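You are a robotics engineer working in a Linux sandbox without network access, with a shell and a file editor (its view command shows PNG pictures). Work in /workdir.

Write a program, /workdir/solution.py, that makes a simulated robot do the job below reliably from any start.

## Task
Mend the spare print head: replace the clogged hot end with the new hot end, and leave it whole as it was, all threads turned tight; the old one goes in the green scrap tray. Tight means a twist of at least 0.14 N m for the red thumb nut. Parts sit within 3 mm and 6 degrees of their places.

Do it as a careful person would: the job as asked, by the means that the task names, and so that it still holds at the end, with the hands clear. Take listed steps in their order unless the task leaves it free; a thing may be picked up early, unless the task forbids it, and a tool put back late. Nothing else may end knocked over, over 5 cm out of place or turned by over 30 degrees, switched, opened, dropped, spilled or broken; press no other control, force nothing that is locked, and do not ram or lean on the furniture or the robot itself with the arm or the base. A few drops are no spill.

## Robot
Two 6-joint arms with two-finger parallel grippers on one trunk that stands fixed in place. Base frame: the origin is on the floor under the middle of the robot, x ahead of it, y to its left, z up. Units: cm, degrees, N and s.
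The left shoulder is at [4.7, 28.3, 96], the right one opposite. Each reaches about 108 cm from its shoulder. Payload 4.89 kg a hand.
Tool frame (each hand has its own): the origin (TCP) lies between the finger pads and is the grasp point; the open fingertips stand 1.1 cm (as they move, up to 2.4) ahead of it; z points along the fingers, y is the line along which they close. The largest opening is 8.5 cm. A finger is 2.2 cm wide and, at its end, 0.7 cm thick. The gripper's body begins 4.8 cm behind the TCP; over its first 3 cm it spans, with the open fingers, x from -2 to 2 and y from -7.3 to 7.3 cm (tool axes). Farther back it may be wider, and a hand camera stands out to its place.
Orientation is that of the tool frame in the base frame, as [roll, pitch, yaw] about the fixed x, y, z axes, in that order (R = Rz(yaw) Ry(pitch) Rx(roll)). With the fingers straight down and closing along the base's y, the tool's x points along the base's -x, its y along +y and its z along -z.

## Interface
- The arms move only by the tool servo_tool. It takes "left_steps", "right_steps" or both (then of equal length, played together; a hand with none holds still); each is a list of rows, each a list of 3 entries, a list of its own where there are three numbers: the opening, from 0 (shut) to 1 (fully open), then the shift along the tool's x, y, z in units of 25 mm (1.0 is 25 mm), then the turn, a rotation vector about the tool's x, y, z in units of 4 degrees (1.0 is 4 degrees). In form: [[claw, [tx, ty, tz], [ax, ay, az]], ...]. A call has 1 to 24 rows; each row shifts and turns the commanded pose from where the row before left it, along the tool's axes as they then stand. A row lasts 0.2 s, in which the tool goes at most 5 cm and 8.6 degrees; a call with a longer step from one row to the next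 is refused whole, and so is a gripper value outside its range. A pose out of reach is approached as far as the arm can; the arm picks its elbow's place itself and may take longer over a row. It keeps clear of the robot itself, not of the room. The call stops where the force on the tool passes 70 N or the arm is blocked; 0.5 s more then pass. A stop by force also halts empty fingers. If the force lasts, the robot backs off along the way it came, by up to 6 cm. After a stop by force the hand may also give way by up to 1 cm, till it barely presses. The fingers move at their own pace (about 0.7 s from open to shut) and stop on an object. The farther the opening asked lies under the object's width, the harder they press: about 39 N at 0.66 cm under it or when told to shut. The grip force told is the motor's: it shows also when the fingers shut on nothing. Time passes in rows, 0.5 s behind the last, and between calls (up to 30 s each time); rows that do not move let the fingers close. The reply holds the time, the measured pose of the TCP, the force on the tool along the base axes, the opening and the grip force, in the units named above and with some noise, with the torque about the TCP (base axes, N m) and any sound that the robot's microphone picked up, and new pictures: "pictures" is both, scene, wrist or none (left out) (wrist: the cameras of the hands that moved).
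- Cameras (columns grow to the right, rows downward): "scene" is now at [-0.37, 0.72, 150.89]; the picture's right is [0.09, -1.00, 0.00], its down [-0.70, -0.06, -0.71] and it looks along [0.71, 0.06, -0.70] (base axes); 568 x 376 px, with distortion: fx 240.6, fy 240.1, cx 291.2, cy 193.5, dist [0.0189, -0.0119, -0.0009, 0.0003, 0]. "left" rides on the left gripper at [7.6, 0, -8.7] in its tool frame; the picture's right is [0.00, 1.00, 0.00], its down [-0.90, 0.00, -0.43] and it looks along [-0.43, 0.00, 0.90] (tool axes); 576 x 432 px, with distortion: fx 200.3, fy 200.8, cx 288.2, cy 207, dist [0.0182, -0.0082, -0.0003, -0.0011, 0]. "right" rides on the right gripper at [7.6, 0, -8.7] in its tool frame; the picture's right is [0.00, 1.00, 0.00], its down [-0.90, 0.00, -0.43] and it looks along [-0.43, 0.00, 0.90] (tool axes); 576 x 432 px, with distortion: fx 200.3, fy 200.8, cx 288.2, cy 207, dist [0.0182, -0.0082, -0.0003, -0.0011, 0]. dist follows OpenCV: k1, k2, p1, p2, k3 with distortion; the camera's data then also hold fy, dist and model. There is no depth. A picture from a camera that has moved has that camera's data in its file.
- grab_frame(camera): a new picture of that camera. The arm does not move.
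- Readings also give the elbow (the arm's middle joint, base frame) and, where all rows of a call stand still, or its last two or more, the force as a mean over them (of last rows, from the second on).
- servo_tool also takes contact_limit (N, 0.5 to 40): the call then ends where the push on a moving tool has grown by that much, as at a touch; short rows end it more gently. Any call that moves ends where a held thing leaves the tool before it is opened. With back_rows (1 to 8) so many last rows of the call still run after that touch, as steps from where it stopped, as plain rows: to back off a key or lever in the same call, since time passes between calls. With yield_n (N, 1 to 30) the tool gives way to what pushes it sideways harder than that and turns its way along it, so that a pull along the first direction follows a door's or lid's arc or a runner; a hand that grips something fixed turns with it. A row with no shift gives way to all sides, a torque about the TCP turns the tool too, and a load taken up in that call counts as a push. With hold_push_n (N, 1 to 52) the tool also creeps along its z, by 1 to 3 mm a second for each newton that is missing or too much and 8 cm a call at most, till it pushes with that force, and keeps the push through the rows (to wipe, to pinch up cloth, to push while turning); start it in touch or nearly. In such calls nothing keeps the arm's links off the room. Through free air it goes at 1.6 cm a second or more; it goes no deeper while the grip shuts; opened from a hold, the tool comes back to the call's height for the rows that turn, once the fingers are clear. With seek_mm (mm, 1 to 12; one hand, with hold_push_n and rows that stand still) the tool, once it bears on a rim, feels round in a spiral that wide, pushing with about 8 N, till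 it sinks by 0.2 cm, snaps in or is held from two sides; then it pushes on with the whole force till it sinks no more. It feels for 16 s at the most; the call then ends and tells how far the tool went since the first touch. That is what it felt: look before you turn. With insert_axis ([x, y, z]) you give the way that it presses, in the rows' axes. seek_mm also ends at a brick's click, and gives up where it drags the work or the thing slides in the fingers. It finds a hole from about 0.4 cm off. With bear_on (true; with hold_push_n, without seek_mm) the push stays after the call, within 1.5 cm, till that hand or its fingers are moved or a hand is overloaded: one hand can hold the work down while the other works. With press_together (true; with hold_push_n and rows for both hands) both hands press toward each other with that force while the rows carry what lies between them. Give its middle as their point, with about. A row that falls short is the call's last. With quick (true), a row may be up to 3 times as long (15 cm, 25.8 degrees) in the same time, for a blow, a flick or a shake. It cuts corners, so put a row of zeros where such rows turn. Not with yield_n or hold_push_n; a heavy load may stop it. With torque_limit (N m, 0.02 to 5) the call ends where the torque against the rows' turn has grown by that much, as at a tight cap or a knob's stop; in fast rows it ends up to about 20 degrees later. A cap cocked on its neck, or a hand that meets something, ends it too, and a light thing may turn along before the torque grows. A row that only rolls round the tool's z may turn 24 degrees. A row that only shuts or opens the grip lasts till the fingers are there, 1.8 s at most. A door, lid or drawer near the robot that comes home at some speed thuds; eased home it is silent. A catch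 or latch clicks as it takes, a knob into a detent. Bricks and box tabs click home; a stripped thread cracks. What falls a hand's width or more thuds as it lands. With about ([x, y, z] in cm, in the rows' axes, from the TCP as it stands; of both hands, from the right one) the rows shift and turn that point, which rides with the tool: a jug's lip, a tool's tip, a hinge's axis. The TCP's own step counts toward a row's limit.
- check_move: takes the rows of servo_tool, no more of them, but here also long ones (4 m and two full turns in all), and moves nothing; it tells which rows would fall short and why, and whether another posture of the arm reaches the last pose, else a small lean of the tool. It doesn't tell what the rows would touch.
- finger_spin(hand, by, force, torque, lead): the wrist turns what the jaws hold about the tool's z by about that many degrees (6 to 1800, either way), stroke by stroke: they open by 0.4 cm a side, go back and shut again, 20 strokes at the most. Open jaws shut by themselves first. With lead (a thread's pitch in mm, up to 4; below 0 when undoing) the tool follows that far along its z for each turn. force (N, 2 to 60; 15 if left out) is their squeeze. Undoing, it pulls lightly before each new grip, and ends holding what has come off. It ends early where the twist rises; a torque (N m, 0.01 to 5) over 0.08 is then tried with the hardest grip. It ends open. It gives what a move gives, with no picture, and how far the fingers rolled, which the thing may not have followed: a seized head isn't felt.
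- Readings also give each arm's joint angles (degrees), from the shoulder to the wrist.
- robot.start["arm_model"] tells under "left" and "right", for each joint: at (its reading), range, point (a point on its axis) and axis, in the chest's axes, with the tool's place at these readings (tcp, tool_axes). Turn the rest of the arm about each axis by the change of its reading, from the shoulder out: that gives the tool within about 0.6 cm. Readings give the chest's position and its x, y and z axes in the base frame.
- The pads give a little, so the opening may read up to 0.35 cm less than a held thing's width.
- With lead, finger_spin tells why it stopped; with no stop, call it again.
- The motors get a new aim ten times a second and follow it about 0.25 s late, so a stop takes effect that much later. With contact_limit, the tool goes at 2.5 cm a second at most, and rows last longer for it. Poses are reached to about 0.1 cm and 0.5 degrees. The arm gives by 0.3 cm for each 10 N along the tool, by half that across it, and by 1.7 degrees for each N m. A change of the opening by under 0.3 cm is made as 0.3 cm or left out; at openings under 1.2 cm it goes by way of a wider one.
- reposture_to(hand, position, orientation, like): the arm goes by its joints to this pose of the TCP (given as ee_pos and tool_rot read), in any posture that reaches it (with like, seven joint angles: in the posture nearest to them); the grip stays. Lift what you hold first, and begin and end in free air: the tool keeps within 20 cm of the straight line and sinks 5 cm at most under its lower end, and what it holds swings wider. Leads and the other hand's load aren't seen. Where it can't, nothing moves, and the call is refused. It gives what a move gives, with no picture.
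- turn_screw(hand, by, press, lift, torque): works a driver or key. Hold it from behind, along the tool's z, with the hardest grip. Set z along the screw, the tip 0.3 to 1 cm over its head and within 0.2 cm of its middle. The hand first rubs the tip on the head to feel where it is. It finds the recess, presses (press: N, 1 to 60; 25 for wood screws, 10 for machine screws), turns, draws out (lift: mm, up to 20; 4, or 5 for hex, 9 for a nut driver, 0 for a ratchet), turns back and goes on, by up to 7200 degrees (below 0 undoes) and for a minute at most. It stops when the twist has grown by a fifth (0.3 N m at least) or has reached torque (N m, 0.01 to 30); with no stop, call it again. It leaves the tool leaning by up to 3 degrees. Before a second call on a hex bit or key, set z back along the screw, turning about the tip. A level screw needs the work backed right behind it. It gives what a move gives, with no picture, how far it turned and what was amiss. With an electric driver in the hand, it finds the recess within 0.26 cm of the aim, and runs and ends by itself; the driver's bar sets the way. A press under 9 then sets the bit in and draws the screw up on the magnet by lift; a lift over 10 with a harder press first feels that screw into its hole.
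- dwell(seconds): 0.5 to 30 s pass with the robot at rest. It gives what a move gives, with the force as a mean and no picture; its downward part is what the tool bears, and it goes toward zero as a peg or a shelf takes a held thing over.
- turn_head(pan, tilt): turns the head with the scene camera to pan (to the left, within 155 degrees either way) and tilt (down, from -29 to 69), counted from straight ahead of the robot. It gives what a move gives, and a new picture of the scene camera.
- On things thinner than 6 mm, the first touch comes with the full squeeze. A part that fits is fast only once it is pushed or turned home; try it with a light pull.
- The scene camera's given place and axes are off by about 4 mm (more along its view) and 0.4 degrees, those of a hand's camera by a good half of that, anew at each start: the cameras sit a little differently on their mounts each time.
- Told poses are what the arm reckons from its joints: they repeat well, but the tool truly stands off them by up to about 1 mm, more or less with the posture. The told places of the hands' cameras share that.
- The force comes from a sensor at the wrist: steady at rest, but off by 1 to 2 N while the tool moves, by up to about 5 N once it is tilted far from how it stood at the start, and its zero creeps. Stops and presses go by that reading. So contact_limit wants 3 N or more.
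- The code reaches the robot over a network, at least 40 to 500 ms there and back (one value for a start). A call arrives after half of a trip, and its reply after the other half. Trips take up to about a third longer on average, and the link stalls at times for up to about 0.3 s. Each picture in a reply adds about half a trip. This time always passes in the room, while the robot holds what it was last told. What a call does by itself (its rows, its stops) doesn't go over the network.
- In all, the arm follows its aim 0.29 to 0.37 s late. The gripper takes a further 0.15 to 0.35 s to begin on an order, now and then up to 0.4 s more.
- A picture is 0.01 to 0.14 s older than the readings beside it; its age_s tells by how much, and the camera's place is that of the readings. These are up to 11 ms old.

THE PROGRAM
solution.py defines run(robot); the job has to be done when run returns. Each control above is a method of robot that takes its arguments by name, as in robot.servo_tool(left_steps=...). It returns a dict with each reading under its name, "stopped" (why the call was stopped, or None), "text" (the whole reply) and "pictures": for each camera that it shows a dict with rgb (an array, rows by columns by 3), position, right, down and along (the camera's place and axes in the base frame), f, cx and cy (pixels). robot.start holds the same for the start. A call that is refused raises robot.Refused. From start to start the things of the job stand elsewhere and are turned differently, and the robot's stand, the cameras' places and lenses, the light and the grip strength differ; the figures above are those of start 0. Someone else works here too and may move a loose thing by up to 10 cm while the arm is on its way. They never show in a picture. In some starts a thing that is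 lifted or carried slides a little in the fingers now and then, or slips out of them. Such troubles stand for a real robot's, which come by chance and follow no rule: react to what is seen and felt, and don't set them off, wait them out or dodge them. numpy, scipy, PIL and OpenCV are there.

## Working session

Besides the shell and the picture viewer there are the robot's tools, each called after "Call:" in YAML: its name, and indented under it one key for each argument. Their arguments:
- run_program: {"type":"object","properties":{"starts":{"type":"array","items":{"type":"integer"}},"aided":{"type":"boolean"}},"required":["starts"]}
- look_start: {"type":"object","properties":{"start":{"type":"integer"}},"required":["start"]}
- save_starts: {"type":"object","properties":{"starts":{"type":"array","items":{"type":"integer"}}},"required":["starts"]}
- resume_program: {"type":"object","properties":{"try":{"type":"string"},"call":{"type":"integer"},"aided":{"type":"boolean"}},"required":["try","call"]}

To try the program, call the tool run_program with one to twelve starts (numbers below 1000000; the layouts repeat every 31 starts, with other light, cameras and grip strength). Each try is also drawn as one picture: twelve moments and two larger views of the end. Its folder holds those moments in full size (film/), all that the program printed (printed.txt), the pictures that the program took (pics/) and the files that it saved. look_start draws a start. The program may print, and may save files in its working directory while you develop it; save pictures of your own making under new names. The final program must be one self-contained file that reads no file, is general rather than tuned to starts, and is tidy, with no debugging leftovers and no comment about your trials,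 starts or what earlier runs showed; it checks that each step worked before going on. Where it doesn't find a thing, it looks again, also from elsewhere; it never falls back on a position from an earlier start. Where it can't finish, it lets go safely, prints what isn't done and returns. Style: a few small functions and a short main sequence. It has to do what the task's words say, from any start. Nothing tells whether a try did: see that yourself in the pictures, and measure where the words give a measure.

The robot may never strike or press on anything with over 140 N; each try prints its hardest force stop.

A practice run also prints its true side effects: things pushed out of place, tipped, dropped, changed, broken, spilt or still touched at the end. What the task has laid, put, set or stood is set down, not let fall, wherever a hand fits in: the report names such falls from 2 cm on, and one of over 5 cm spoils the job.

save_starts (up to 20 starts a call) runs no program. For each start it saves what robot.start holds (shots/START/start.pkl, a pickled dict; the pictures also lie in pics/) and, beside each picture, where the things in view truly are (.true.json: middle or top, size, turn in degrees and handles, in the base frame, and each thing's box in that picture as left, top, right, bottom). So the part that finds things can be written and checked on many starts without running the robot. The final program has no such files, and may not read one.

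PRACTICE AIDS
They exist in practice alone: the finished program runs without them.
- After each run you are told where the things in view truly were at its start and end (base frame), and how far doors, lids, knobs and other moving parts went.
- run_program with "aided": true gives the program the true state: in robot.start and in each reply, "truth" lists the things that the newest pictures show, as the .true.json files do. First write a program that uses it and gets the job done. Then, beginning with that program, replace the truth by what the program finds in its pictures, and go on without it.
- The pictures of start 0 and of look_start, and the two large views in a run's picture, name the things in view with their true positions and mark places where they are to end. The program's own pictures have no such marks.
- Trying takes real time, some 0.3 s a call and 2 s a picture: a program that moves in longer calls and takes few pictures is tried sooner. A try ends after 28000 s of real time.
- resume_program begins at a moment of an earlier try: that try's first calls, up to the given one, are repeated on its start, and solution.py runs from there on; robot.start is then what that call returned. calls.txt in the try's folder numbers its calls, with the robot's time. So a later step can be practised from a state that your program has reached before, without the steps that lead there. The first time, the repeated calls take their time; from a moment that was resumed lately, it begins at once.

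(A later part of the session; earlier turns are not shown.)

```bash
cd /workdir; cat src/c_view.py src/d_parts.py
```

```text
# ---------------------------------------------------------------- pictures

def ramp(value, zero, one):
    return np.clip((value - zero) / (one - zero), 0, 1)


def local_mean(image, sigma):
    return cv2.GaussianBlur(image, (0, 0), sigma)


def channels(rgb):
    """Maps of what each pixel looks like, little affected by the brightness of the light."""
    rgb = rgb.astype(np.float32)
    r, g, b = cv2.split(rgb / (rgb.sum(2, keepdims=True) + 12))
    grey, peak = rgb.mean(2), rgb.max(2)
    shade = peak / np.percentile(peak[:len(peak) // 2], 80)
    detail = np.sqrt(local_mean((grey - local_mean(grey, 1.5)) ** 2, 1.5)) / (local_mean(grey, 3) + 10)
    return {
        'grey': grey,
        'brass': g - b,
        'blueness': rgb[..., 2] - rgb[..., :2].mean(2),
        'red': ramp(r - g, 0.17, 0.27) * ramp(g - b, 0.14, 0.08),
        'yellow': ramp(g - b, 0.12, 0.2) * ramp(r - g, -0.08, -0.02),
        'green': ramp(g - np.maximum(r, b), 0.08, 0.16),
        'blue': ramp(b - r, 0.12, 0.24) * ramp(g - r, -0.01, 0.04),
        'brown': ramp(r - b, 0.1, 0.18) * ramp(g - b, 0.0, 0.03) * ramp(shade, 0.7, 0.5),
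        'dark': ramp(shade, 0.5, 0.3),
        'rough': ramp(detail, 0.02, 0.07),
    }


class View:
    """A picture with its camera; mount corrects the camera's told place and axes."""

    def __init__(self, picture, mount=np.zeros(6), finger_gap=None):
        u, _, vt = np.linalg.svd(np.array([picture['right'], picture['down'], picture['along']]).T)
        self.told_axes, self.told_place = u @ vt, np.array(picture['position'], float)
        self.focal = np.array([picture['f'], picture.get('fy', picture['f'])])
        self.centre = np.array([picture['cx'], picture['cy']])
        self.dist = picture.get('dist', [0] * 5)
        self.mount = mount
        self.rgb = picture['rgb']
        self.maps = channels(self.rgb)
        rows, columns = np.indices(self.rgb.shape[:2])
        across, down = (columns - self.centre[0]) / self.focal[0], (rows - self.centre[1]) / self.focal[1]
        clear = np.ones(rows.shape, bool)
        if finger_gap is not None:
            clear = (down < 0.06) | ((abs(across) < finger_gap / 28) & (down < 0.55))
        self.maps['clear'] = clear.astype(np.float32)

    @property
    def place(self):
        return self.told_place + self.told_axes @ self.mount[:3]

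    def pixels(self, points):
        local = (np.asarray(points, float) - self.place) @ self.told_axes @ turned(self.mount[3:])
        depth = np.maximum(local[..., 2], 1e-3)
        x, y = np.clip(local[..., 0] / depth, -1.9, 1.9), np.clip(local[..., 1] / depth, -1.9, 1.9)
        k1, k2, p1, p2, k3 = self.dist
        r2 = x * x + y * y
        bulge = 1 + r2 * (k1 + r2 * (k2 + r2 * k3))
        bent = [x * bulge + 2 * p1 * x * y + p2 * (r2 + 2 * x * x), y * bulge + 2 * p2 * x * y + p1 * (r2 + 2 * y * y)]
        return np.stack(bent, -1) * self.focal + self.centre

    def sample(self, image, points):
        """An image's values at a grid of points in space; zero outside the picture."""
        return cv2.remap(image, self.pixels(points).astype(np.float32), None, cv2.INTER_LINEAR)

    def shows(self, points):
        return self.sample(self.maps['clear'], np.reshape(points, (1, -1, 3))).min() > 0.99

    def hide(self, corners):
        cv2.fillConvexPoly(self.maps['clear'], cv2.convexHull(np.int32(self.pixels(corners))), 0)


def grid(half, cell):
    """A level square of points about the origin."""
    steps = np.arange(-round(half / cell), round(half / cell) + 1) * cell
    x, y = np.meshgrid(steps, steps)
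    return np.stack([x, y, np.zeros_like(x)], -1)


def box(x0, x1, half_width):
    return lambda x, y: (x > x0) & (x < x1) & (abs(y) < half_width)


def disc(radius, centre=0.0):
    return lambda x, y: np.hypot(x - centre, y) < radius


def between(inner, outer):
    return lambda x, y: outer(x, y) & ~inner(x, y)


def cuboid(xs, ys, zs):
    return np.array([[x, y, z] for x in xs for y in ys for z in zs], float)


CELL = 0.04


def best_match(view, image, pattern, near, reach, threshold, sharpen=lambda patch: patch):
    """The point on near's level where an image matches a square pattern, or None."""
    patch = view.sample(image, grid(reach + len(pattern) // 2 * CELL, CELL) + near)
    match = cv2.matchTemplate(sharpen(patch), sharpen(pattern), cv2.TM_CCOEFF_NORMED)
    offsets = grid(len(match) // 2 * CELL, CELL)
    peak = offsets[np.unravel_index(match.argmax(), match.shape)]
    best_match.score = match.max()  #DBG
    if match.max() < threshold or np.abs(peak).max() > reach - 0.1:
        return None
    weight = np.maximum(match - match.max() + 0.08, 0) * (np.linalg.norm(offsets - peak, axis=-1) < 0.2)
    return near + (offsets * weight[..., None]).sum((0, 1)) / weight.sum()


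def ring_finder(channel, inner, outer, size, threshold):
    """Makes a function that finds the middle of a level ring close to a point."""
    def find_ring(view, near, reach):
        radius = np.linalg.norm(grid(size, CELL), axis=-1)
        blur = 0.9 * np.linalg.norm(near - view.place) / view.focal[0] / CELL
        pattern = local_mean(np.float32((radius > inner) & (radius < outer)), blur)
        point = best_match(view, view.maps[channel], pattern, near, reach, threshold)
        return point if point is not None and view.shows(point + grid(0.3, 0.3)) else None
    return find_ring


def fit_rings(finder, model):
    """Makes a function that corrects a part's pose from the rings at these points of it."""
    def refine(view, pose, reach):
        pairs = [(mark, finder(view, placed(pose, mark), reach)) for mark in model]
        pairs = [pair for pair in pairs if pair[1] is not None]
        if len(pairs) < min(2, len(model)):
            return None
        marks, seen = np.array(pairs).transpose(1, 0, 2)
        pose = pose[:4].copy()
        if len(pairs) > 1:
            spread = [(points - points.mean(0)) @ [1, 1j, 0] for points in (placed(pose, marks), seen)]
            pose[3] += np.degrees(np.angle(np.vdot(*spread)))
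        pose[:3] += (seen - placed(pose, marks)).mean(0)
        return pose if np.abs(seen - placed(pose, marks)).max() < 0.22 else None
    return refine


def fit_blue_block(view, pose, reach):
    """Correct the new hot end's place from the outline of its blue block."""
    corners = placed(pose, cuboid((1.73, 2.79), (-0.96, 0.96), (0.39, 1.81)))
    middle, rays = corners.mean(0), corners - view.place
    outline = view.place + rays * (middle[2] - view.place[2]) / rays[:, 2:] - middle
    pattern = np.zeros((117, 117), np.uint8)
    cv2.fillConvexPoly(pattern, cv2.convexHull(np.int32((outline[:, :2] / CELL + 58) * 16)), 255, cv2.LINE_AA, 4)
    point = best_match(view, view.maps['blueness'], local_mean(np.float32(pattern), 1.3), middle, reach, 0.3,
                       lambda image: local_mean(image, 0.8) - local_mean(image, 3.8))
    return None if point is None else np.r_[pose[:3] + point - middle, pose[3]]


def candidates(view, part, near, reach, cell, strictness=1.0):
    """Poses within reach of a point where the picture looks like the part, the likeliest first."""
    field = grid(reach + part.radius, cell) + near[:3]
    layers = [view.sample(view.maps[colour.split()[-1]] * view.maps['clear'], field + [0, 0, height])
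              for colour, height, _ in part.patches]
    yaws = np.arange(0, part.period, 5 if reach < 20 else 10)
    scores = []
    for yaw in yaws:
        local = grid(part.radius, cell) @ turned([0, 0, yaw])
        score = 1.0
        for layer, (colour, _, shape) in zip(layers, part.patches):
            kernel = np.float32(shape(local[..., 0], local[..., 1]))
            share = np.clip(cv2.filter2D(layer, -1, kernel / kernel.sum()), 0, 1)
            score = score * ((1 - share) ** 2 if colour.startswith('no ') else share)
        scores.append(score ** (1 / len(layers)))
    best, best_yaw = np.max(scores, 0), yaws[np.argmax(scores, 0)]
    best[np.linalg.norm(field - near[:3], axis=-1) > reach] = 0
    found = []
    while best.max() > part.threshold * strictness and len(found) < 4:
        index = np.unravel_index(best.argmax(), best.shape)
        yaw = near[3] + wrap(best_yaw[index] - near[3], part.period)
        found.append((best.max() - part.homing * gap(field[index], near), np.r_[field[index], yaw]))
        best[np.linalg.norm(field - field[index], axis=-1) < part.radius * 0.7] = 0
    log('cand', part.name, [(round(s, 2), p) for s, p in found])  #DBG
    return [pose for _, pose in sorted(found, key=lambda entry: -entry[0])]


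def bare_bench(view, head, field):
    """Which points of a level field the picture shows, and which of them are bare bench."""
    rgb = view.sample(local_mean(np.float32(view.rgb), 1.0), field)
    seen = view.sample(view.maps['clear'], field) > 0.99
    local = (field - head[:3]) @ turned([0, 0, head[3]])
    around = seen & between(box(-9.5, 6.2, 6.2), box(-13.5, 10.2, 10.2))(local[..., 0], local[..., 1])
    tint = rgb / (rgb.sum(2, keepdims=True) + 12)
    light = np.log(rgb.sum(2) + 12)
    tone = light + 7 * (tint[..., 0] - tint[..., 2])     # the wood is lighter and warmer than the floor
    usual = np.percentile(tone[around], 65)
    coloured = np.abs(tint - np.median(tint[around & (abs(tone - usual) < 0.1)], 0)).max(2) > 0.05
    steps = cv2.morphologyEx(np.dstack([tone / 0.15, light / 0.19]), cv2.MORPH_GRADIENT, np.ones((3, 3)))
    plain = seen & ~coloured & (steps.max(2) < 1) & (tone > usual - 0.45)
    count, labels = cv2.connectedComponents(cv2.erode(np.uint8(plain), np.ones((2, 2))), connectivity=4)
    votes = np.bincount(labels[around & (labels > 0) & (tone > usual - 0.15)], minlength=count)
    return seen, np.isin(labels, np.flatnonzero(votes > 0.1 * votes.sum()))


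# ---------------------------------------------------------------- the parts
# The head's frame lies midway between its studs, with x toward the nozzle.

@dataclass
class Part:
    name: str
    patches: list           # (colour, height, shape); 'no ...' where a colour must be absent
    threshold: float        # least score of those patches
    radius: float           # they lie within this square
    period: float           # it looks the same after this turn
    refine: object = None   # corrects a rough pose from a close picture
    homing: float = 0.0     # how much a candidate loses for each cm from its last place
    grip: float = 0.0       # height of the TCP over its foot when it is held
    grip_yaw: float = 0.0
    width: float = 0.0      # between the fingers
    opening: float = OPEN   # clears it and its neighbours on the head
    room: float = 0.0       # bare bench that it needs around it


SCREWS = cuboid((3.5, -6.8), (3.6, -3.6), (1.8,))
MOTOR_TOP = np.array([-6.3, 0.0, 6.0])
HEAD_BODY = np.vstack([cuboid((-8.5, 5.2), (-5.2, 5.2), (1.7,)), cuboid((-1.1, 1.1), (-4.7, 4.7), (7.0,))])
STUD_TOP, NUT_TOP, THREAD_PITCH = 6.0, 6.8, 0.1

find_screw = ring_finder('grey', 0.16, 0.47, 0.72, 0.87)

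HEAD = Part('print head', [
    ('dark', 1.6, box(2.6, 5.0, 5.0)),
    ('dark', 1.6, between(box(-9, -2.5, 2.5), box(-8.3, -2.6, 5.0))),
    ('no dark', 1.6, between(box(-8.7, 5.4, 5.4), box(-9.7, 6.4, 6.4))),
    ('no dark', 6.0, box(-7.9, -4.7, 1.6)),
    ('yellow', 3.4, box(-2.1, 2.1, 4.7))],
    0.45, 12.0, 360, fit_rings(find_screw, SCREWS))
MOTOR = Part('motor', [], 0, 0, 180, grip=6.7, width=4.0, opening=5.8)
SHROUD = Part('fan shroud', [
    ('yellow', 3.0, lambda x, y: box(-2.1, 2.1, 4.7)(x, y) & (y > 2.3)),
    ('yellow', 3.0, lambda x, y: box(-2.1, 2.1, 4.7)(x, y) & (y < -2.3)),
    ('no yellow', 3.0, between(box(-2.4, 2.4, 5.0), box(-3.4, 3.4, 6.0))),
    ('no yellow', 4.0, box(-1.8, 1.8, 1.8))],
    0.6, 7.0, 180, fit_rings(ring_finder('grey', 0.3, 9.0, 0.6, 0.75), cuboid((0,), (3.6, -3.6), (3.0,))),
    grip=5.38, grip_yaw=90, width=4.0, opening=5.2, room=6.0)
NUT = Part('thumb nut', [
    ('red', 1.4, disc(1.1)),
    ('no red', 1.1, between(disc(1.9), disc(2.8)))],
    0.8, 3.0, 5, fit_rings(ring_finder('brass', 0.2, 0.43, 0.64, 0.5), [np.array([0, 0, 2.2])]),
    homing=0.02, grip=3.17, width=2.17, opening=3.0, room=3.6)
NEW_END = Part('new hot end', [
    ('blue', 1.4, box(1.7, 2.9, 1.0)),
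    ('no blue', 1.2, between(disc(1.7, 2.3), disc(2.8, 2.3))),
    ('no blue', 2.2, box(-1.2, 1.0, 1.2)),
    ('rough', 2.0, box(-2.4, 1.2, 1.1))],
    0.88, 5.2, 360, fit_blue_block, grip=3.2, width=2.42, opening=3.2, room=4.6)
OLD_END = Part('clogged hot end', [
    ('brown', 1.6, box(-1.3, 2.9, 1.1)),
    ('brown', 1.2, box(-2.5, 3.4, 0.6)),
    ('no brown', 1.2, between(box(-2.9, 4.0, 1.7), box(-3.9, 5.0, 2.7)))],
    0.6, 5.8, 360, grip=3.2, width=2.42, opening=3.2)
TRAY = Part('scrap tray', [
    ('green', 1.5, box(-6, 6, 5)),
    ('no green', 1.5, between(box(-6.5, 6.5, 5.5), box(-8, 8, 7)))],
    0.75, 10.6, 180)


@dataclass
class Item:
    """A part that is moved: its seat in the head's frame, and its pose when it is off the head."""
    part: Part
    seat: tuple
    place: object = None
```

```bash
cd /workdir; cat src/e_job.py; cat dev/collect1.py
```

```text
# ---------------------------------------------------------------- looking

BENCH_LEVEL = 80.0      # nominal; the true level is felt on the head
TRAVEL = 10.6           # heights over the bench: of the empty hand on its way,
CARRY = 7.3             # of a carried part's foot,
CLOSE, WIDE = 11.5, 26.0    # and of the hand for close and wide pictures


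class Work:
    """The arms and what is known about the bench."""

    def __init__(self, robot):
        self.robot = robot
        self.arms = [Arm(robot, 'right'), Arm(robot, 'left')]
        self.head = None
        self.tray = None
        self.nuts = [Item(NUT, (0, 3.6, 5.2)), Item(NUT, (0, -3.6, 5.2))]
        self.shroud = Item(SHROUD, (0, 0, 1.6))
        self.old_end, self.new_end = Item(OLD_END, (0, 0, 1.9)), Item(NEW_END, (0, 0, 1.9))

    @property
    def level(self):
        return BENCH_LEVEL if self.head is None else self.head[2]

    def seat(self, item):
        return np.r_[placed(self.head, item.seat), self.head[3]]


def snapshot(arm):
    return View(arm.picture(), arm.mount, arm.width)


def look(arm, point, yaw, height, ahead=3.0):
    """Take a picture of a point from above."""
    yaw = arm.allowed(point, yaw)
    tcp, lean = arm.stance(point[:3], yaw, height, ahead)
    arm.go(tcp, yaw, lean)
    return snapshot(arm)


def wide_views(arm, point, wrists=(90, 0, -90)):
    arm.opening = arm.opening if arm.load else OPEN
    for wrist in sorted(wrists, key=lambda angle: abs(angle - arm.wrist(arm.aim, arm.yaw))):
        yield look(arm, point, arm.yaw_at(point, wrist), WIDE)


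def sightings(work, view, part, near, reach, cell, strictness=1.0):
    if part is not HEAD:
        view.hide(placed(work.head, HEAD_BODY))
    return candidates(view, part, near, reach, cell, strictness)


def inspect(work, part, guess, yaw_for):
    """Follow a guess up with close pictures till the part lies right under the camera."""
    for retry in range(3):
        view = look(work.arm, guess, yaw_for(guess), CLOSE, 7.0 if part is TRAY else 3.0)
        found = sightings(work, view, part, guess, 12, part.radius / 40)
        if not found:
            return None
        pose = part.refine(view, found[0], 0.9) if part.refine else found[0]
        log('inspect', part.name, pose)  #DBG
        if pose is not None and (retry or gap(pose, guess) < 3):
            return pose
        guess = found[0]
    return None


def find(work, part, near, yaw_for=None):
    """A part's pose: look where it was last, else search the bench around there."""
    arm = work.arm
    yaw_for = yaw_for or (lambda pose: arm.handier(pose, pose[3] + part.grip_yaw))
    arm.opening = arm.opening if arm.load else OPEN
    pose = inspect(work, part, near, yaw_for)
    return search(work, part, near, yaw_for) if pose is None else pose


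def search(work, part, near, yaw_for):
    arm, tried = work.arm, []
    for offset in ([0, 0, 0], [-10, 18, 0], [0, -20, 0]):
        for view in wide_views(arm, near[:3] + offset):
            for guess in sightings(work, view, part, near, 40, part.radius / 18, 0.95):
                if arm.lean_for(guess[:3]) < 40 and all(gap(guess, other) > 3 for other in tried):
                    tried.append(guess)
                    pose = inspect(work, part, guess, yaw_for)
                    if pose is not None:
                        return pose
    raise Trouble('the %s was not found' % part.name)


def find_head(work):
    work.head = find(work, HEAD, work.head, lambda pose: pose[3])


def free_places(work, parts, arms):
    """A pose on bare bench for each of these parts, near the head and within the arms' reach."""
    cell, head = 0.3, work.head
    field = grid(30, cell) + head[:3]
    seen, bare = np.sum([bare_bench(view, head, field) for view in wide_views(work.arm, head)], 0)
    _, labels, stats, _ = cv2.connectedComponentsWithStats(np.uint8(2 * bare <= seen))
    taken = (labels > 0) & (stats[labels, cv2.CC_STAT_AREA] * cell ** 2 > 5)    # smaller spots are stains
    room = cv2.distanceTransform(np.pad(np.uint8(~taken), 1), cv2.DIST_L2, 5)[1:-1, 1:-1] * cell
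    room *= work.arm.reserve(field + [0, 0, 12]) > 1.5
    for arm in arms:
        room *= arm.reserve(field + [0, 0, 10], 20) > 1.5
    places = []
    for part in parts:
        merit = (8 * np.minimum(room, part.room) + 2 * np.minimum(room, part.room + 1.5)
                 - np.linalg.norm(field - head[:3], axis=-1))
        index = np.unravel_index(merit.argmax(), merit.shape)
        log('place', part.name, field[index], room[index])  #DBG
        if room[index] < 0.8 * part.room:
            raise Trouble('there is no free place for the ' + part.name)
        places.append(np.r_[field[index], head[3]])
        room = np.minimum(room, np.linalg.norm(field - field[index], axis=-1) - part.room + 1.5)
    return places


# ---------------------------------------------------------------- handling

def rise(work, height=TRAVEL):
    """Back off along the fingers to this height over the bench."""
    arm = work.arm
    distance = (work.level + height - arm.aim[2]) / -arm.aim_rot[2, 2]
    if distance > 0.1:
        point = arm.aim - arm.aim_rot[:, 2] * distance
        arm.go(point, lean=arm.lean if arm.load else max(arm.lean, arm.lean_for(point) - 2), step=2.0)


def grasp(work, part, pose, yaw, slack=0.0):
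    """Come down on a part and shut the fingers on it."""
    arm = work.arm
    tcp, lean = arm.stance(pose[:3] + [0, 0, part.grip - FINGERTIP], yaw, FINGERTIP, reserve=1.0)
    axis = arm.rotation(tcp, yaw, lean)[:, 2]
    arm.opening = part.opening + slack
    arm.go(tcp - axis * max(work.level + TRAVEL - tcp[2], 2) / -axis[2], yaw, lean)
    if abs(arm.width - arm.opening) > 0.3:
        arm.fingers(arm.opening)
    if arm.feel(tcp, yaw, lean, step=0.4):
        raise Trouble('the fingers met something on the way to the ' + part.name)
    if abs(arm.fingers(0) - part.width) > 0.25:
        raise Trouble('the fingers did not shut on the ' + part.name)


def lift(work, item):
    work.arm.load = item
    rise(work, CARRY + item.part.grip)


def release(work, opening):
    work.arm.load = None
    work.arm.fingers(opening)
    rise(work)


def set_down(work, foot, yaw):
    """Carry the load over a point, lower it till it stands there, and let go."""
    arm, part, lean = work.arm, work.arm.load.part, work.arm.lean
    tcp = foot[:3] + [0, 0, part.grip - FINGERTIP] - arm.rotation(foot[:3], yaw, lean)[:, 2] * FINGERTIP
    arm.go(at_height(tcp, work.level + CARRY + part.grip), yaw, lean)
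    touched = arm.feel(tcp + [0, 0, 0.9], yaw, lean, step=0.5) or arm.feel(tcp - [0, 0, 0.8], yaw, lean)
    log('set_down', touched, arm.pos[2] - tcp[2])  #DBG
    if not touched or arm.pos[2] > tcp[2] + 1.5:
        raise Trouble('the %s found no bare bench to stand on' % part.name)
    release(work, part.opening + 0.5)


def park(work, item):
    """Set a carried item down at its place on the bench."""
    arm = work.arm
    set_down(work, item.place, arm.yaw_at(item.place, np.clip(arm.wrist(item.place, arm.yaw), -150, 150))
             if item.part is NUT else item.place[3] + wrap(arm.yaw - item.place[3], 360) // 1 * 0 + arm.turn)


def use_arm(work, arm):
    """Take the other arm out of the way."""
    other = work.arms[arm is work.arms[0]]
    rest = np.array([42.0, 36.0 * other.sign, 114.0])
    if gap(other.aim, rest) > 1:
        other.go(at_height(other.aim, max(other.aim[2], work.level + 16)), lean=other.lean + 4 * (other.lean > 0))
        other.go(rest, other.yaw_at(rest, 0))
    work.arm = arm

import pickle
def run(robot):
    np.set_printoptions(precision=2,suppress=True)
    arms={s:Arm(robot,s) for s in ('left','right')}
    T={}
    def upd(r):
        for t in r.get('truth',[]):
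            if 'centre' in t:
                if t['name'] in T and t['name']!='red thumb nut' and gap(T[t['name']]['centre'],t['centre'])>0.5: print('MOVED',t['name'],T[t['name']]['centre'],t['centre'],T[t['name']]['yaw'],t['yaw'])
                T[t['name']]=t
    upd(robot.start)
    log=[]
    def snap(a,tag):
        r=robot.grab_frame(camera=a.side); upd(r); p=r['pictures'][a.side]
        log.append(dict(tag=tag,side=a.side,pic=p,truth=dict(T),pos=a.pos,rot=a.rot,width=a.width))
        print(tag,a.reply['time'],a.pos,a.aim-a.pos,a.reply[a.side+'_tool_rot'],a.reply[a.side+'_joint angles'],round(a.wrist(a.pos,a.yaw),1),round(a.reserve(a.pos),1))
    def head():
        t=T['spare print head']; return np.r_[(np.array(t['centre'])+1.65*unit(t['yaw']))[:2],80,t['yaw']]
    H=head()
    a=max(arms.values(),key=lambda a:min(a.reserve(placed(H,[0,s*3.6,10])) for s in (-1,1)))
    b=arms['left' if a.side=='right' else 'right']
    def park(b): 
        p=np.array([42,b.sign*36,114.]); b.go(p,b.yaw_at(p,0))
    park(b)
    def view(a,point,height,yaw,off=7.6):
        p=at_height(point,80+height)-off*unit(yaw); lean=a.lean_for(p)
        a.go(p,yaw,lean)
    for w in (90,-90,0):
        view(a,H,26,a.yaw_at(H,w),3); snap(a,'wide')
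    for d in sorted((0,90,180,270),key=lambda d:a.wrist(H,H[3]+d)):
        H=head(); y=a.yaw_at(H,np.clip(a.wrist(H,H[3]+d),-160,160))
        view(a,placed(H,[-1,0,0]),11.5,y,3.5); snap(a,'head')
    t=T['new hot end']; E=np.r_[(np.array(t['centre'])-0.55*unit(t['yaw']))[:2],80,t['yaw']]
    a.go(at_height(a.pos,96),lean=a.lean_for(at_height(a.pos,96)))
    c=max(arms.values(),key=lambda a:a.reserve(at_height(E,84)))
    if a.reserve(at_height(E,84))<-3 and c is not a:
        park(a); a=c
    for k in range(2):
        t=T['new hot end']; E=np.r_[(np.array(t['centre'])-0.55*unit(t['yaw']))[:2],80,t['yaw']]
        y=E[3] if abs(a.wrist(E,E[3]))<160 else E[3]+180
        view(a,E,13,y,3); snap(a,'hot')
    a.opening=4.2
    p=at_height(E,83.2); lean=a.lean_for(p); R=a.rotation(p,y,lean); print('lean',lean)
    p=at_height(E,80.9)-R[:,2]*2.42
    a.go(p-R[:,2]*6,y,a.lean_for(p-R[:,2]*6)); snap(a,'hover')
    a.go(p-R[:,2]*3,y,lean)
    print(a.feel(p,y,lean,0.4)); print(a.fingers(0)); snap(a,'grip')
    a.go(p-R[:,2]*5,y,lean); snap(a,'lifted'); print(T['new hot end'])
    a.go(p-R[:,2]*1,y,lean); print(a.feel(p+R[:,2]*0.5,y,lean)); a.fingers(4.2); a.go(p-R[:,2]*6,y,lean); snap(a,'after'); print(T['new hot end'])
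    pickle.dump(log,open('log.pkl','wb'))
```

View /workdir/start0/pics/000_scene.png

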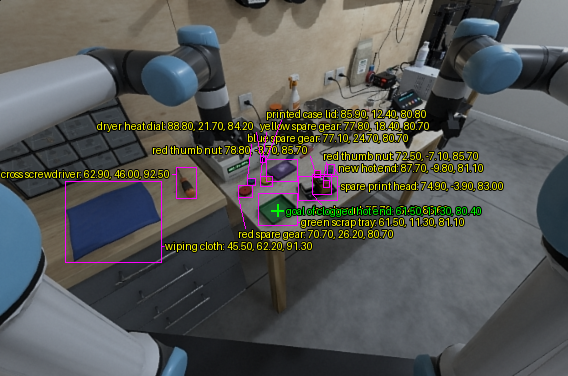

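```bash
cd /workdir; cat dev/base.py; echo ------; cat dev/explore5.py; echo ------; cat dev/explore6.py; echo -----; cat dev/explore7.py; echo -----; cat dev/explore8.py; echo ----; cat dev/vt3.py; cat dev/mont.py; ls runs runs/018_start2
```

```text
import numpy as np, cv2, pickle
from scipy.spatial.transform import Rotation as Rot

def rz(deg): return Rot.from_euler('z', deg, degrees=True).as_matrix()
def down(yaw, lean=0.0):
    return rz(yaw) @ np.diag([1., -1., -1.]) @ Rot.from_euler('y', lean, degrees=True).as_matrix()

class Arm:
    def __init__(s, robot, side):
        s.robot, s.side = robot, side
        s.take(robot.start); s.claw = min(1.0, s.width/8.5); s.sync()
    def sync(s): s.P,s.Q=s.p.copy(),s.R.copy()
    def take(s, r):
        s.r = r
        s.p = np.array(r[s.side+'_ee_pos'], float)
        s.R = Rot.from_euler('xyz', r[s.side+'_tool_rot'], degrees=True).as_matrix()
        s.width = r[s.side+'_width']; s.force = np.array(r[s.side+'_force']); s.moment=np.array(r[s.side+'_moment'])
        return r
    def rows(s, p, R, step=4.0, turn=8.0, claw=None):
        rv = Rot.from_matrix(s.Q.T @ R).as_rotvec(degrees=True)
        d = np.asarray(p, float) - s.P
        n = max(1, int(np.ceil(np.linalg.norm(d)/step)), int(np.ceil(np.linalg.norm(rv)/turn)))
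        out = []; Rk = s.Q
        for k in range(n):
            out.append([s.claw, (Rk.T @ d / n / 2.5).tolist(), (rv/n/4).tolist()])
            Rk = Rk @ Rot.from_rotvec(rv/n, degrees=True).as_matrix()
        return out
    def servo(s, rows, **kw):
        r=s.take(s.robot.servo_tool(**{s.side+'_steps': rows}, **kw))
        for c,t,w in rows:
            s.P=s.P+s.Q@np.array(t)*2.5; s.Q=s.Q@Rot.from_rotvec(np.array(w)*4,degrees=True).as_matrix()
        if r['stopped'] or 'hold_push_n' in kw or np.linalg.norm(s.P-s.p)>0.4: s.sync()
        return r
    def move(s, p, R=None, step=4.0, turn=8.0, opening=None, **kw):
        if opening is not None: s.claw = opening/8.5
        rows = s.rows(p, s.Q if R is None else R, step, turn)
        for i in range(0, len(rows), 24):
            r = s.servo(rows[i:i+24], **kw)
            if r['stopped']: break
        return r
def still(a,n=3,opening=None,**kw):
    if opening is not None: a.claw=opening/8.5
    return a.servo([[a.claw,[0,0,0],[0,0,0]]]*n,**kw)
------
def still(a,n=3,opening=None,**kw):
    if opening is not None: a.claw=opening/8.5
    return a.servo([[a.claw,[0,0,0],[0,0,0]]]*n,**kw)
def run(robot):
    N=('spare print head','clogged hot end','new hot end')
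    shots=[]
    def snap():
        r=robot.grab_frame(camera='right'); show(r,N); shots.append((r['pictures']['right'],r['truth'],a.p.copy(),a.R.copy(),a.width))
    a = Arm(robot,'right')
    c=np.array([75.5,-5.55,0]); yaw=-61
    R=down(yaw+360)
    a.move(c+[0,0,90],R,opening=3.2)
    snap()
    show(a.move(c+[0,0,84.0],R,step=0.3,contact_limit=4))
    show(a.move(a.p+[0,0,0.2],R))
    show(still(a,1,0))
    snap()
    show(a.move(a.p+[0,0,5],R,step=0.25))
    snap()
    Rt=down(-45+360)
    show(a.move([61.5,11.3,90],Rt))
    show(a.move([61.5,11.3,85],Rt))
    snap()
    show(a.move([61.5,11.3,83],Rt,step=0.15,contact_limit=3))
    show(still(a,2,3.4))
    show(a.move([61.5,11.3,93],Rt,opening=8.5))
    snap()
    def view(cam_dir_yaw, lean, dist, c):
        R = down(cam_dir_yaw, lean)
        ax = R @ np.array([-0.43,0,0.903])
        cam = c - ax*dist
        p = cam - R@np.array([7.6,0,-8.7])
        a.move([a.p[0],a.p[1],max(a.p[2],93)])
        a.move([p[0],p[1],max(p[2],93)],R)
        r=a.move(p,R)
        snap()
    cc=c+[0,0,82.5]
    view(yaw+360,20,15,cc)
    view(yaw+360,-25,17,cc)
    view(yaw+270,-25,17,cc)
    view(yaw+270,0,15,cc)
    n=np.array([87.7,-9.8,0])-rz(175)@[0.55,0,0]
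    view(175+90,0,14,n+[0,0,81])
    view(175,0,14,n+[0,0,81])
    R=down(175)
    a.move(n+[0,0,87],R,opening=3.6)
    show(a.move(n+[0,0,83.3],R,step=0.3,contact_limit=4))
    show(still(a,1,0))
    snap()
    show(a.move(n+[0,0,91],R,step=1))
    snap()
    R=down(yaw+360)
    show(a.move(c+[0,0,91],R))
    snap()
    show(a.move(c+[0,0,87],R,step=1))
    snap()
    pickle.dump(shots,open('shots.pkl','wb'))
------
def still(a,n=3,opening=None,**kw):
    if opening is not None: a.claw=opening/8.5
    return a.servo([[a.claw,[0,0,0],[0,0,0]]]*n,**kw)
def run(robot):
    N=('spare print head','fan shroud','new hot end','red thumb nut')
    shots=[]
    def snap():
        r=robot.grab_frame(camera='right'); show(r,N); shots.append((r['pictures']['right'],r['truth'],a.p.copy(),a.R.copy(),a.width))
    a = Arm(robot,'right'); a.claw=0
    c=np.array([75.5,-5.55,0]); yaw=-61
    R=down(yaw+360); H=rz(yaw)
    for d in [(0.3,0),(0.2,0),(0.1,0),(-0.1,0),(-0.2,0),(-0.3,0),(0,0.1),(0,0.2),(0,-0.1),(0,-0.2),(0,0)]:
        q=c+H@[d[0],d[1],0]
        a.move(q+[0,0,85.9],R)
        r=a.move(q+[0,0,84.8],R,step=0.1,contact_limit=3)
        print(d,np.round((a.p-c)@H,2),r['right_force'])
        if d!=(0,0): a.move(q+[0,0,85.9],R)
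    snap()
    show(still(a,2,3.2))
    a.move(c+[0,0,92],R,step=1); snap()
    s=np.array([86,-21,0.]); R=down(yaw+270)
    a.move(s+[0,0,92],R,opening=5.2); snap()
    show(a.move(s+[0,0,84.5],R,step=0.3,contact_limit=3))
    show(a.move(s+[0,0,85.4],R))
    show(still(a,1,0)); snap()
    a.move(s+[0,0,92.3],R,step=1); snap()
    a.move(c+[0,0,92.3],R); snap()
    for d in [(0.3,0),(0.2,0),(0.1,0),(-0.1,0),(-0.2,0),(-0.3,0),(0,0.1),(0,0.2),(0,-0.1),(0,-0.2),(0,0)]:
        q=c+H@[d[0],d[1],0]
        a.move(q+[0,0,91.8],R)
        r=a.move(q+[0,0,90.2],R,step=0.1,contact_limit=3)
        print(d,np.round((a.p-c)@H,2),r['right_force'])
        if d!=(0,0): a.move(q+[0,0,91.8],R)
    snap()
    show(a.move(c+[0,0,86.5],R,step=0.2,contact_limit=5))
    snap()
    show(still(a,2,5.2))
    a.move(c+[0,0,92],R,step=1); snap()
    n=np.array([76,-14,0.])
    a.move(n+[0,0,90],R,opening=3.4); snap()
    show(a.move(n+[0,0,83.55],R,step=1))
    show(still(a,1,0)); snap()
    a.move(n+[0,0,90.5],R,step=1); snap()
    pickle.dump(shots,open('shots.pkl','wb'))
-----
def run(robot):
    np.set_printoptions(precision=2,suppress=True)
    N=('spare print head','red thumb nut')
    a = Arm(robot,'right')
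    def snap():
        r=robot.grab_frame(camera='right'); print([t for t in r['truth'] if t['name'] in N][1], [t['yaw'] for t in r['truth'] if t['name'] in N])
    n=np.array([72.2,-7.31,0])
    # back off first
    show(still(a,1,0))
    show(a.servo([[0,[0,0,0],[0,0,-5]]]*5)); snap()
    y=np.degrees(np.arctan2(a.R[1,0],a.R[0,0]))
    for lim,sg in [(0.04,1),(0.08,1),(0.12,1),(0.16,1),(0.2,1),(0.25,1),(0.1,-1),(0.14,-1),(0.18,-1),(0.25,1),(0.3,1),(0.35,1),(0.4,1),(0.5,1),(0.6,1),(0.8,1)]:
        still(a,1,3.0); a.sync()
        y=np.degrees(np.arctan2(a.R[1,0],a.R[0,0]))
        if (y+100)%360>180 and (y+100)%360<300 or 30<y<120: y+=108
        a.move(n+[0,0,88.5],down(y))
        still(a,1,0)
        still(a,3,hold_push_n=15,bear_on=True); m0=a.moment[2]
        r=a.servo([[0,[0,0,0],[0,0,sg*1.0]]]*18,hold_push_n=15,torque_limit=lim)
        print('lim',lim*sg,'y0',round(y,1),'m0',m0); show(r); snap()
-----
def run(robot):
    np.set_printoptions(precision=2,suppress=True,linewidth=150)
    a = Arm(robot,'right')
    R=down(180)
    a.move([75,-15,95],R)
    P=np.array([75,-15,95.]); Q=R.copy()
    def go(rows,tag,**kw):
        nonlocal P,Q
        r=a.servo([[1,(np.array(t)/2.5).tolist(),(np.array(w)/4).tolist()] for t,w in rows],**kw)
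        for t,w in rows:
            P=P+Q@np.array(t); Q=Q@Rot.from_rotvec(w,degrees=True).as_matrix()
        print(tag,r['time'],a.p-P,Rot.from_matrix(a.R@Q.T).as_rotvec(degrees=True),a.force,a.moment)
    Z=[0,0,0]
    for k in range(2): go([(Z,Z)],'still')
    for k in range(10): go([([0,0,0.05],Z)],'z.05')
    for k in range(8): go([([0,0,0.2],Z)],'z.2')
    for k in range(6): go([([0,0,0.1],Z)]*5,'z.1x5')
    for k in range(6): go([([0,0,-0.1],Z)]*10,'z-.1x10')
    for k in range(6): go([([0.03*(-1)**k,0,0],Z)],'x+-.03')
    for k in range(6): go([([0,0.03,0],Z)],'y.03')
    for k in range(6): go([([2*(-1)**k,0,0],Z)],'x+-2')
    for k in range(6): go([(Z,[0,0,20*(-1)**k])]*6,'r120')
    for k in range(6): go([([0,0,0.1],Z)]*5,'z.1x5 cl',contact_limit=4)
----
exec(open('dev/vt1.py').read().split("if __name__")[0])
np.set_printoptions(precision=3)
SCREWS=np.array([[3.55,3.65,1.8],[3.55,-3.65,1.8],[-6.85,3.65,1.8],[-6.85,-3.65,1.8]])
NUTS=np.array([[0,3.6,6.8],[0,-3.6,6.8]])
obs=[];H0=[];S=(2,3,5,7,9,12)
for i,s in enumerate(S):
    log=pickle.load(open(f'runs/018_start{s}/log.pkl','rb'))
    for e in log:
        if e['tag'] not in ('head','wide'): continue
        v=View(e['pic'],finger_gap=e['width']); H=pose(e['truth']['spare print head'],1.65)
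        for j,q in enumerate(placed(H,SCREWS)):
            m=landmark(v,SCREW_HEAD,q,0.9)
            if m is not None and landmark.score>0.9: obs.append((i,v,j,v.pixels(m),e['tag'],landmark.score))
        for j,q in enumerate(placed(H,NUTS)):
            m=landmark(v,BRASS_RING,q,0.6) if e['tag']=='head' else None
            if m is not None: obs.append((i,v,4+j,v.pixels(m),e['tag'],landmark.score))
    H0.append(H)
def model(g): return np.array([[g[0],g[2],1.8],[g[0],-g[2],1.8],[g[1],g[2],1.8],[g[1],-g[2],1.8],[0,g[3],g[4]],[0,-g[3],g[4]]])
def res(x,w=True):
    M=model(x[:5]); out=[]
    for i,v,j,uv,tag,sc in obs:
        p=x[5+10*i:15+10*i]; v.mount=p[:6]
        out.append((v.pixels(placed(p[6:],M[j]))-uv)*(1 if j<4 or not w else 0.5))
    if not w: return np.array(out)
    return np.concatenate(out+[x[5+10*i:11+10*i]/0.25*0.15 for i in range(len(S))])
x0=np.r_[3.55,-6.85,3.65,3.6,6.8,np.concatenate([np.r_[np.zeros(6),H] for H in H0])]
r=least_squares(res,x0,loss='soft_l1',f_scale=0.3); print(r.x[:5])
for i,s in enumerate(S): print(s,r.x[5+10*i:11+10*i],r.x[11+10*i:15+10*i]-H0[i])
R=res(r.x,False)
for tag in ('head','wide'):
  for js in ((0,1,2,3),(4,5)):
    m=np.array([o[4]==tag and o[2] in js for o in obs]); 
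    if m.any(): print(tag,js,m.sum(),R[m].std(0),abs(R[m]).max(),np.percentile([o[5] for o,k in zip(obs,m) if k],[0,10,50]))
pickle.dump({s:r.x[5+10*i:15+10*i] for i,s in enumerate(S)},open('/tmp/cals.pkl','wb'))
import sys,cv2,numpy as np
def mont(files,out,cols=3,crop=None,scale=1.0):
    ims=[]
    for f in files:
        im=cv2.imread(f) if isinstance(f,str) else f
        if crop: im=im[crop[1]:crop[3],crop[0]:crop[2]]
        if scale!=1: im=cv2.resize(im,None,fx=scale,fy=scale,interpolation=cv2.INTER_CUBIC if scale>1 else cv2.INTER_AREA)
        im=im.copy()
        if isinstance(f,str): cv2.putText(im,f.split('/')[-1][:-4],(3,14),0,0.5,(0,255,255),1)
        ims.append(im)
    h=max(i.shape[0] for i in ims); w=max(i.shape[1] for i in ims)
    rows=(len(ims)+cols-1)//cols
    M=np.zeros((rows*h,cols*w,3),np.uint8)
    for k,i in enumerate(ims): M[k//cols*h:k//cols*h+i.shape[0],k%cols*w:k%cols*w+i.shape[1]]=i
    cv2.imwrite(out,M)
if __name__=='__main__':
    import argparse
    p=argparse.ArgumentParser();p.add_argument('files',nargs='+');p.add_argument('-o',default='/tmp/m.png');p.add_argument('-c',type=int,default=3);p.add_argument('--crop');p.add_argument('-s',type=float,default=1)
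    a=p.parse_args(); mont(a.files,a.o,a.c,a.crop and [int(x) for x in a.crop.split(',')],a.s)
runs:
003_start1
004_start0
005_start0
006_start0
007_start0
008_start0
009_start0
010_start0
011_start0
012_start0
013_start1
014_start0
015_start0
016_start0
017_start0
018_start12
018_start2
018_start3
018_start5
018_start7
018_start9

runs/018_start2:
calls.txt
film
film.png
log.pkl
pics
printed.txt
solution.py
```

```bash
cd /workdir; ls runs/018_start5/pics runs/011_start0/pics runs/012_start0/pics; python dev/mont.py runs/018_start5/pics/00[1-9]_*.png -c 3 -s 0.75 -o /tmp/m.png; cat summ.py; cat runs/018_start5/printed.txt | head -30
```

```text
runs/011_start0/pics:
269_right.json
269_right.png
272_right.json
272_right.png
274_right.json
274_right.png
279_right.json
279_right.png
281_right.json
281_right.png
283_right.json
283_right.png
318_right.json
318_right.png
320_right.json
320_right.png
323_right.json
323_right.png
325_right.json
325_right.png
328_right.json
328_right.png
330_right.json
330_right.png

runs/012_start0/pics:
364_right.json
364_right.png
368_right.json
368_right.png
375_right.json
375_right.png
381_right.json
381_right.png
387_right.json
387_right.png
393_right.json
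393_right.png
400_right.json
400_right.png
406_right.json
406_right.png
412_right.json
412_right.png
419_right.json
419_right.png
439_right.json
439_right.png

runs/018_start5/pics:
000_left.json
000_left.png
000_right.json
000_right.png
000_scene.json
000_scene.png
004_right.json
004_right.png
006_right.json
006_right.png
009_right.json
009_right.png
011_right.json
011_right.png
014_right.json
014_right.png
016_right.json
016_right.png
019_right.json
019_right.png
023_right.json
023_right.png
025_right.json
025_right.png
027_right.json
027_right.png
033_right.json
033_right.png
035_right.json
035_right.png
041_right.json
041_right.png
import json,pickle
for s in range(31):
    T={}
    nuts=[]
    for c in ['scene','left','right']:
        for t in json.load(open(f'shots/{s}/pics/000_{c}.true.json'))['things']:
            if 'centre' not in t: continue
            if t['name']=='red thumb nut':
                if t['centre'] not in nuts: nuts.append(t['centre'])
            T.setdefault(t['name'],t)
    d=pickle.load(open(f'shots/{s}/start.pkl','rb'))
    print(s,d['head pan, tilt'],d['left_ee_pos'],d['right_ee_pos'], d['pictures']['left']['f'], d['pictures']['left']['rgb'].shape)
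    for n in ['spare print head','fan shroud','clogged hot end','new hot end','green scrap tray']:
        t=T.get(n)
        print('   ',n,t and (t['centre'],t['size'],t['yaw']))
    print('    nuts',nuts)
    print('    others',[k for k in T if k not in ['spare print head','fan shroud','clogged hot end','new hot end','green scrap tray','red thumb nut']])
wide 7.1 [ 89.31 -13.41 106.1 ] [ 0.02 -0.03 -0.05] [170.2, 0.5, 102.0] [10.2, 54.5, 0.0, 24.4, 88.7, 90.1, 88.2] 88.1 -2.6
wide 10.9 [ 88.06  -7.63 105.92] [0.02 0.02 0.04] [-169.1, 0.6, -77.9] [14.0, 55.8, 0.0, 22.6, 89.3, 89.8, -88.0] -88.1 -3.4
wide 14.2 [ 91.7   -9.93 105.98] [-0.02  0.02  0.01] [179.9, 16.9, -167.8] [12.0, 56.0, 0.0, 24.6, 97.5, 89.8, -0.2] -0.0 -5.8
head 18.2 [86.45 -6.59 91.55] [ 0.01 -0.02 -0.03] [179.9, -0.1, -60.0] [15.0, 62.5, 0.0, 27.3, 89.7, 90.1, -105.0] -105.0 2.3
head 21.2 [91.27 -7.93 91.56] [-0.01  0.01 -0.03] [-178.0, 6.8, -149.8] [13.4, 65.7, 0.0, 23.1, 95.9, 90.0, -16.7] -16.7 -1.5
head 24.4 [ 89.98 -12.7   91.48] [-0.    0.    0.01] [178.9, 0.4, 120.1] [10.6, 64.2, 0.0, 24.4, 89.8, 90.0, 70.4] 70.6 1.3
head 27.5 [ 85.21 -11.55  91.5 ] [0.03 0.01 0.  ] [-180.0, -0.3, 32.2] [11.9, 54.9, 0.0, 42.2, 97.3, 89.9, 159.7] 159.8 5.3
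hot 32.7 [ 78.29 -12.35  93.01] [ 0.01 -0.   -0.01] [179.9, 0.0, 171.1] [12.4, 43.1, 0.0, 61.5, 104.6, 89.9, 21.3] 21.4 11.4
hot 34.7 [ 78.3  -12.35  93.01] [ 0.   -0.   -0.01] [179.9, -0.1, 171.1] [12.4, 43.1, 0.0, 61.3, 104.4, 89.9, 21.3] 21.4 11.4
lean 0
hover 37.6 [ 75.32 -11.94  89.32] [0.01 0.03 0.  ] [179.9, -0.1, 171.1] [13.2, 41.1, 0.0, 70.5, 111.5, 89.9, 22.1] 22.2 15.0
False
2.4
grip 44.1 [ 75.33 -11.93  83.34] [ 0.01  0.04 -0.02] [179.9, -0.1, 171.1] [13.2, 44.8, 0.0, 73.6, 118.2, 89.9, 22.1] 22.2 16.3
lifted 46.4 [ 75.41 -11.92  88.38] [-0.03  0.02 -0.03] [179.9, -0.1, 171.1] [13.2, 41.8, 0.0, 70.9, 112.6, 89.9, 22.1] 22.2 15.2
{'name': 'new hot end', 'centre': [74.9, -11.8, 86.1], 'size': [6.2, 2.4, 2.2], 'yaw': 171.0, 'tilt': 0, 'foot_top_z': [85.0, 87.2]}
True
after 54.9 [ 75.27 -11.91  89.33] [ 0.04  0.01 -0.01] [179.9, -0.1, 171.1] [13.2, 41.1, 0.0, 70.6, 111.6, 89.9, 22.2] 22.3 15.0
{'name': 'new hot end', 'centre': [74.8, -11.8, 81.1], 'size': [6.2, 2.4, 2.2], 'yaw': 171.0, 'tilt': 0, 'foot_top_z': [80.0, 82.2]}
```

View /tmp/m.png

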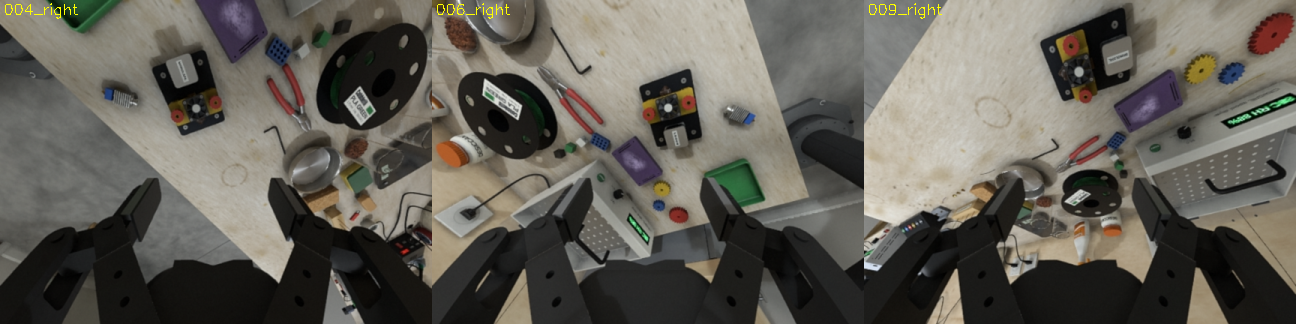

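```bash
cd /workdir; python dev/mont.py runs/011_start0/pics/{269,272,274,281,283,318,320,323,325,328,330}_right.png runs/012_start0/pics/364_right.png -c 4 --crop 168,90,408,330 -s 1.4 -o /tmp/m.png
```

```text
(no output)
```

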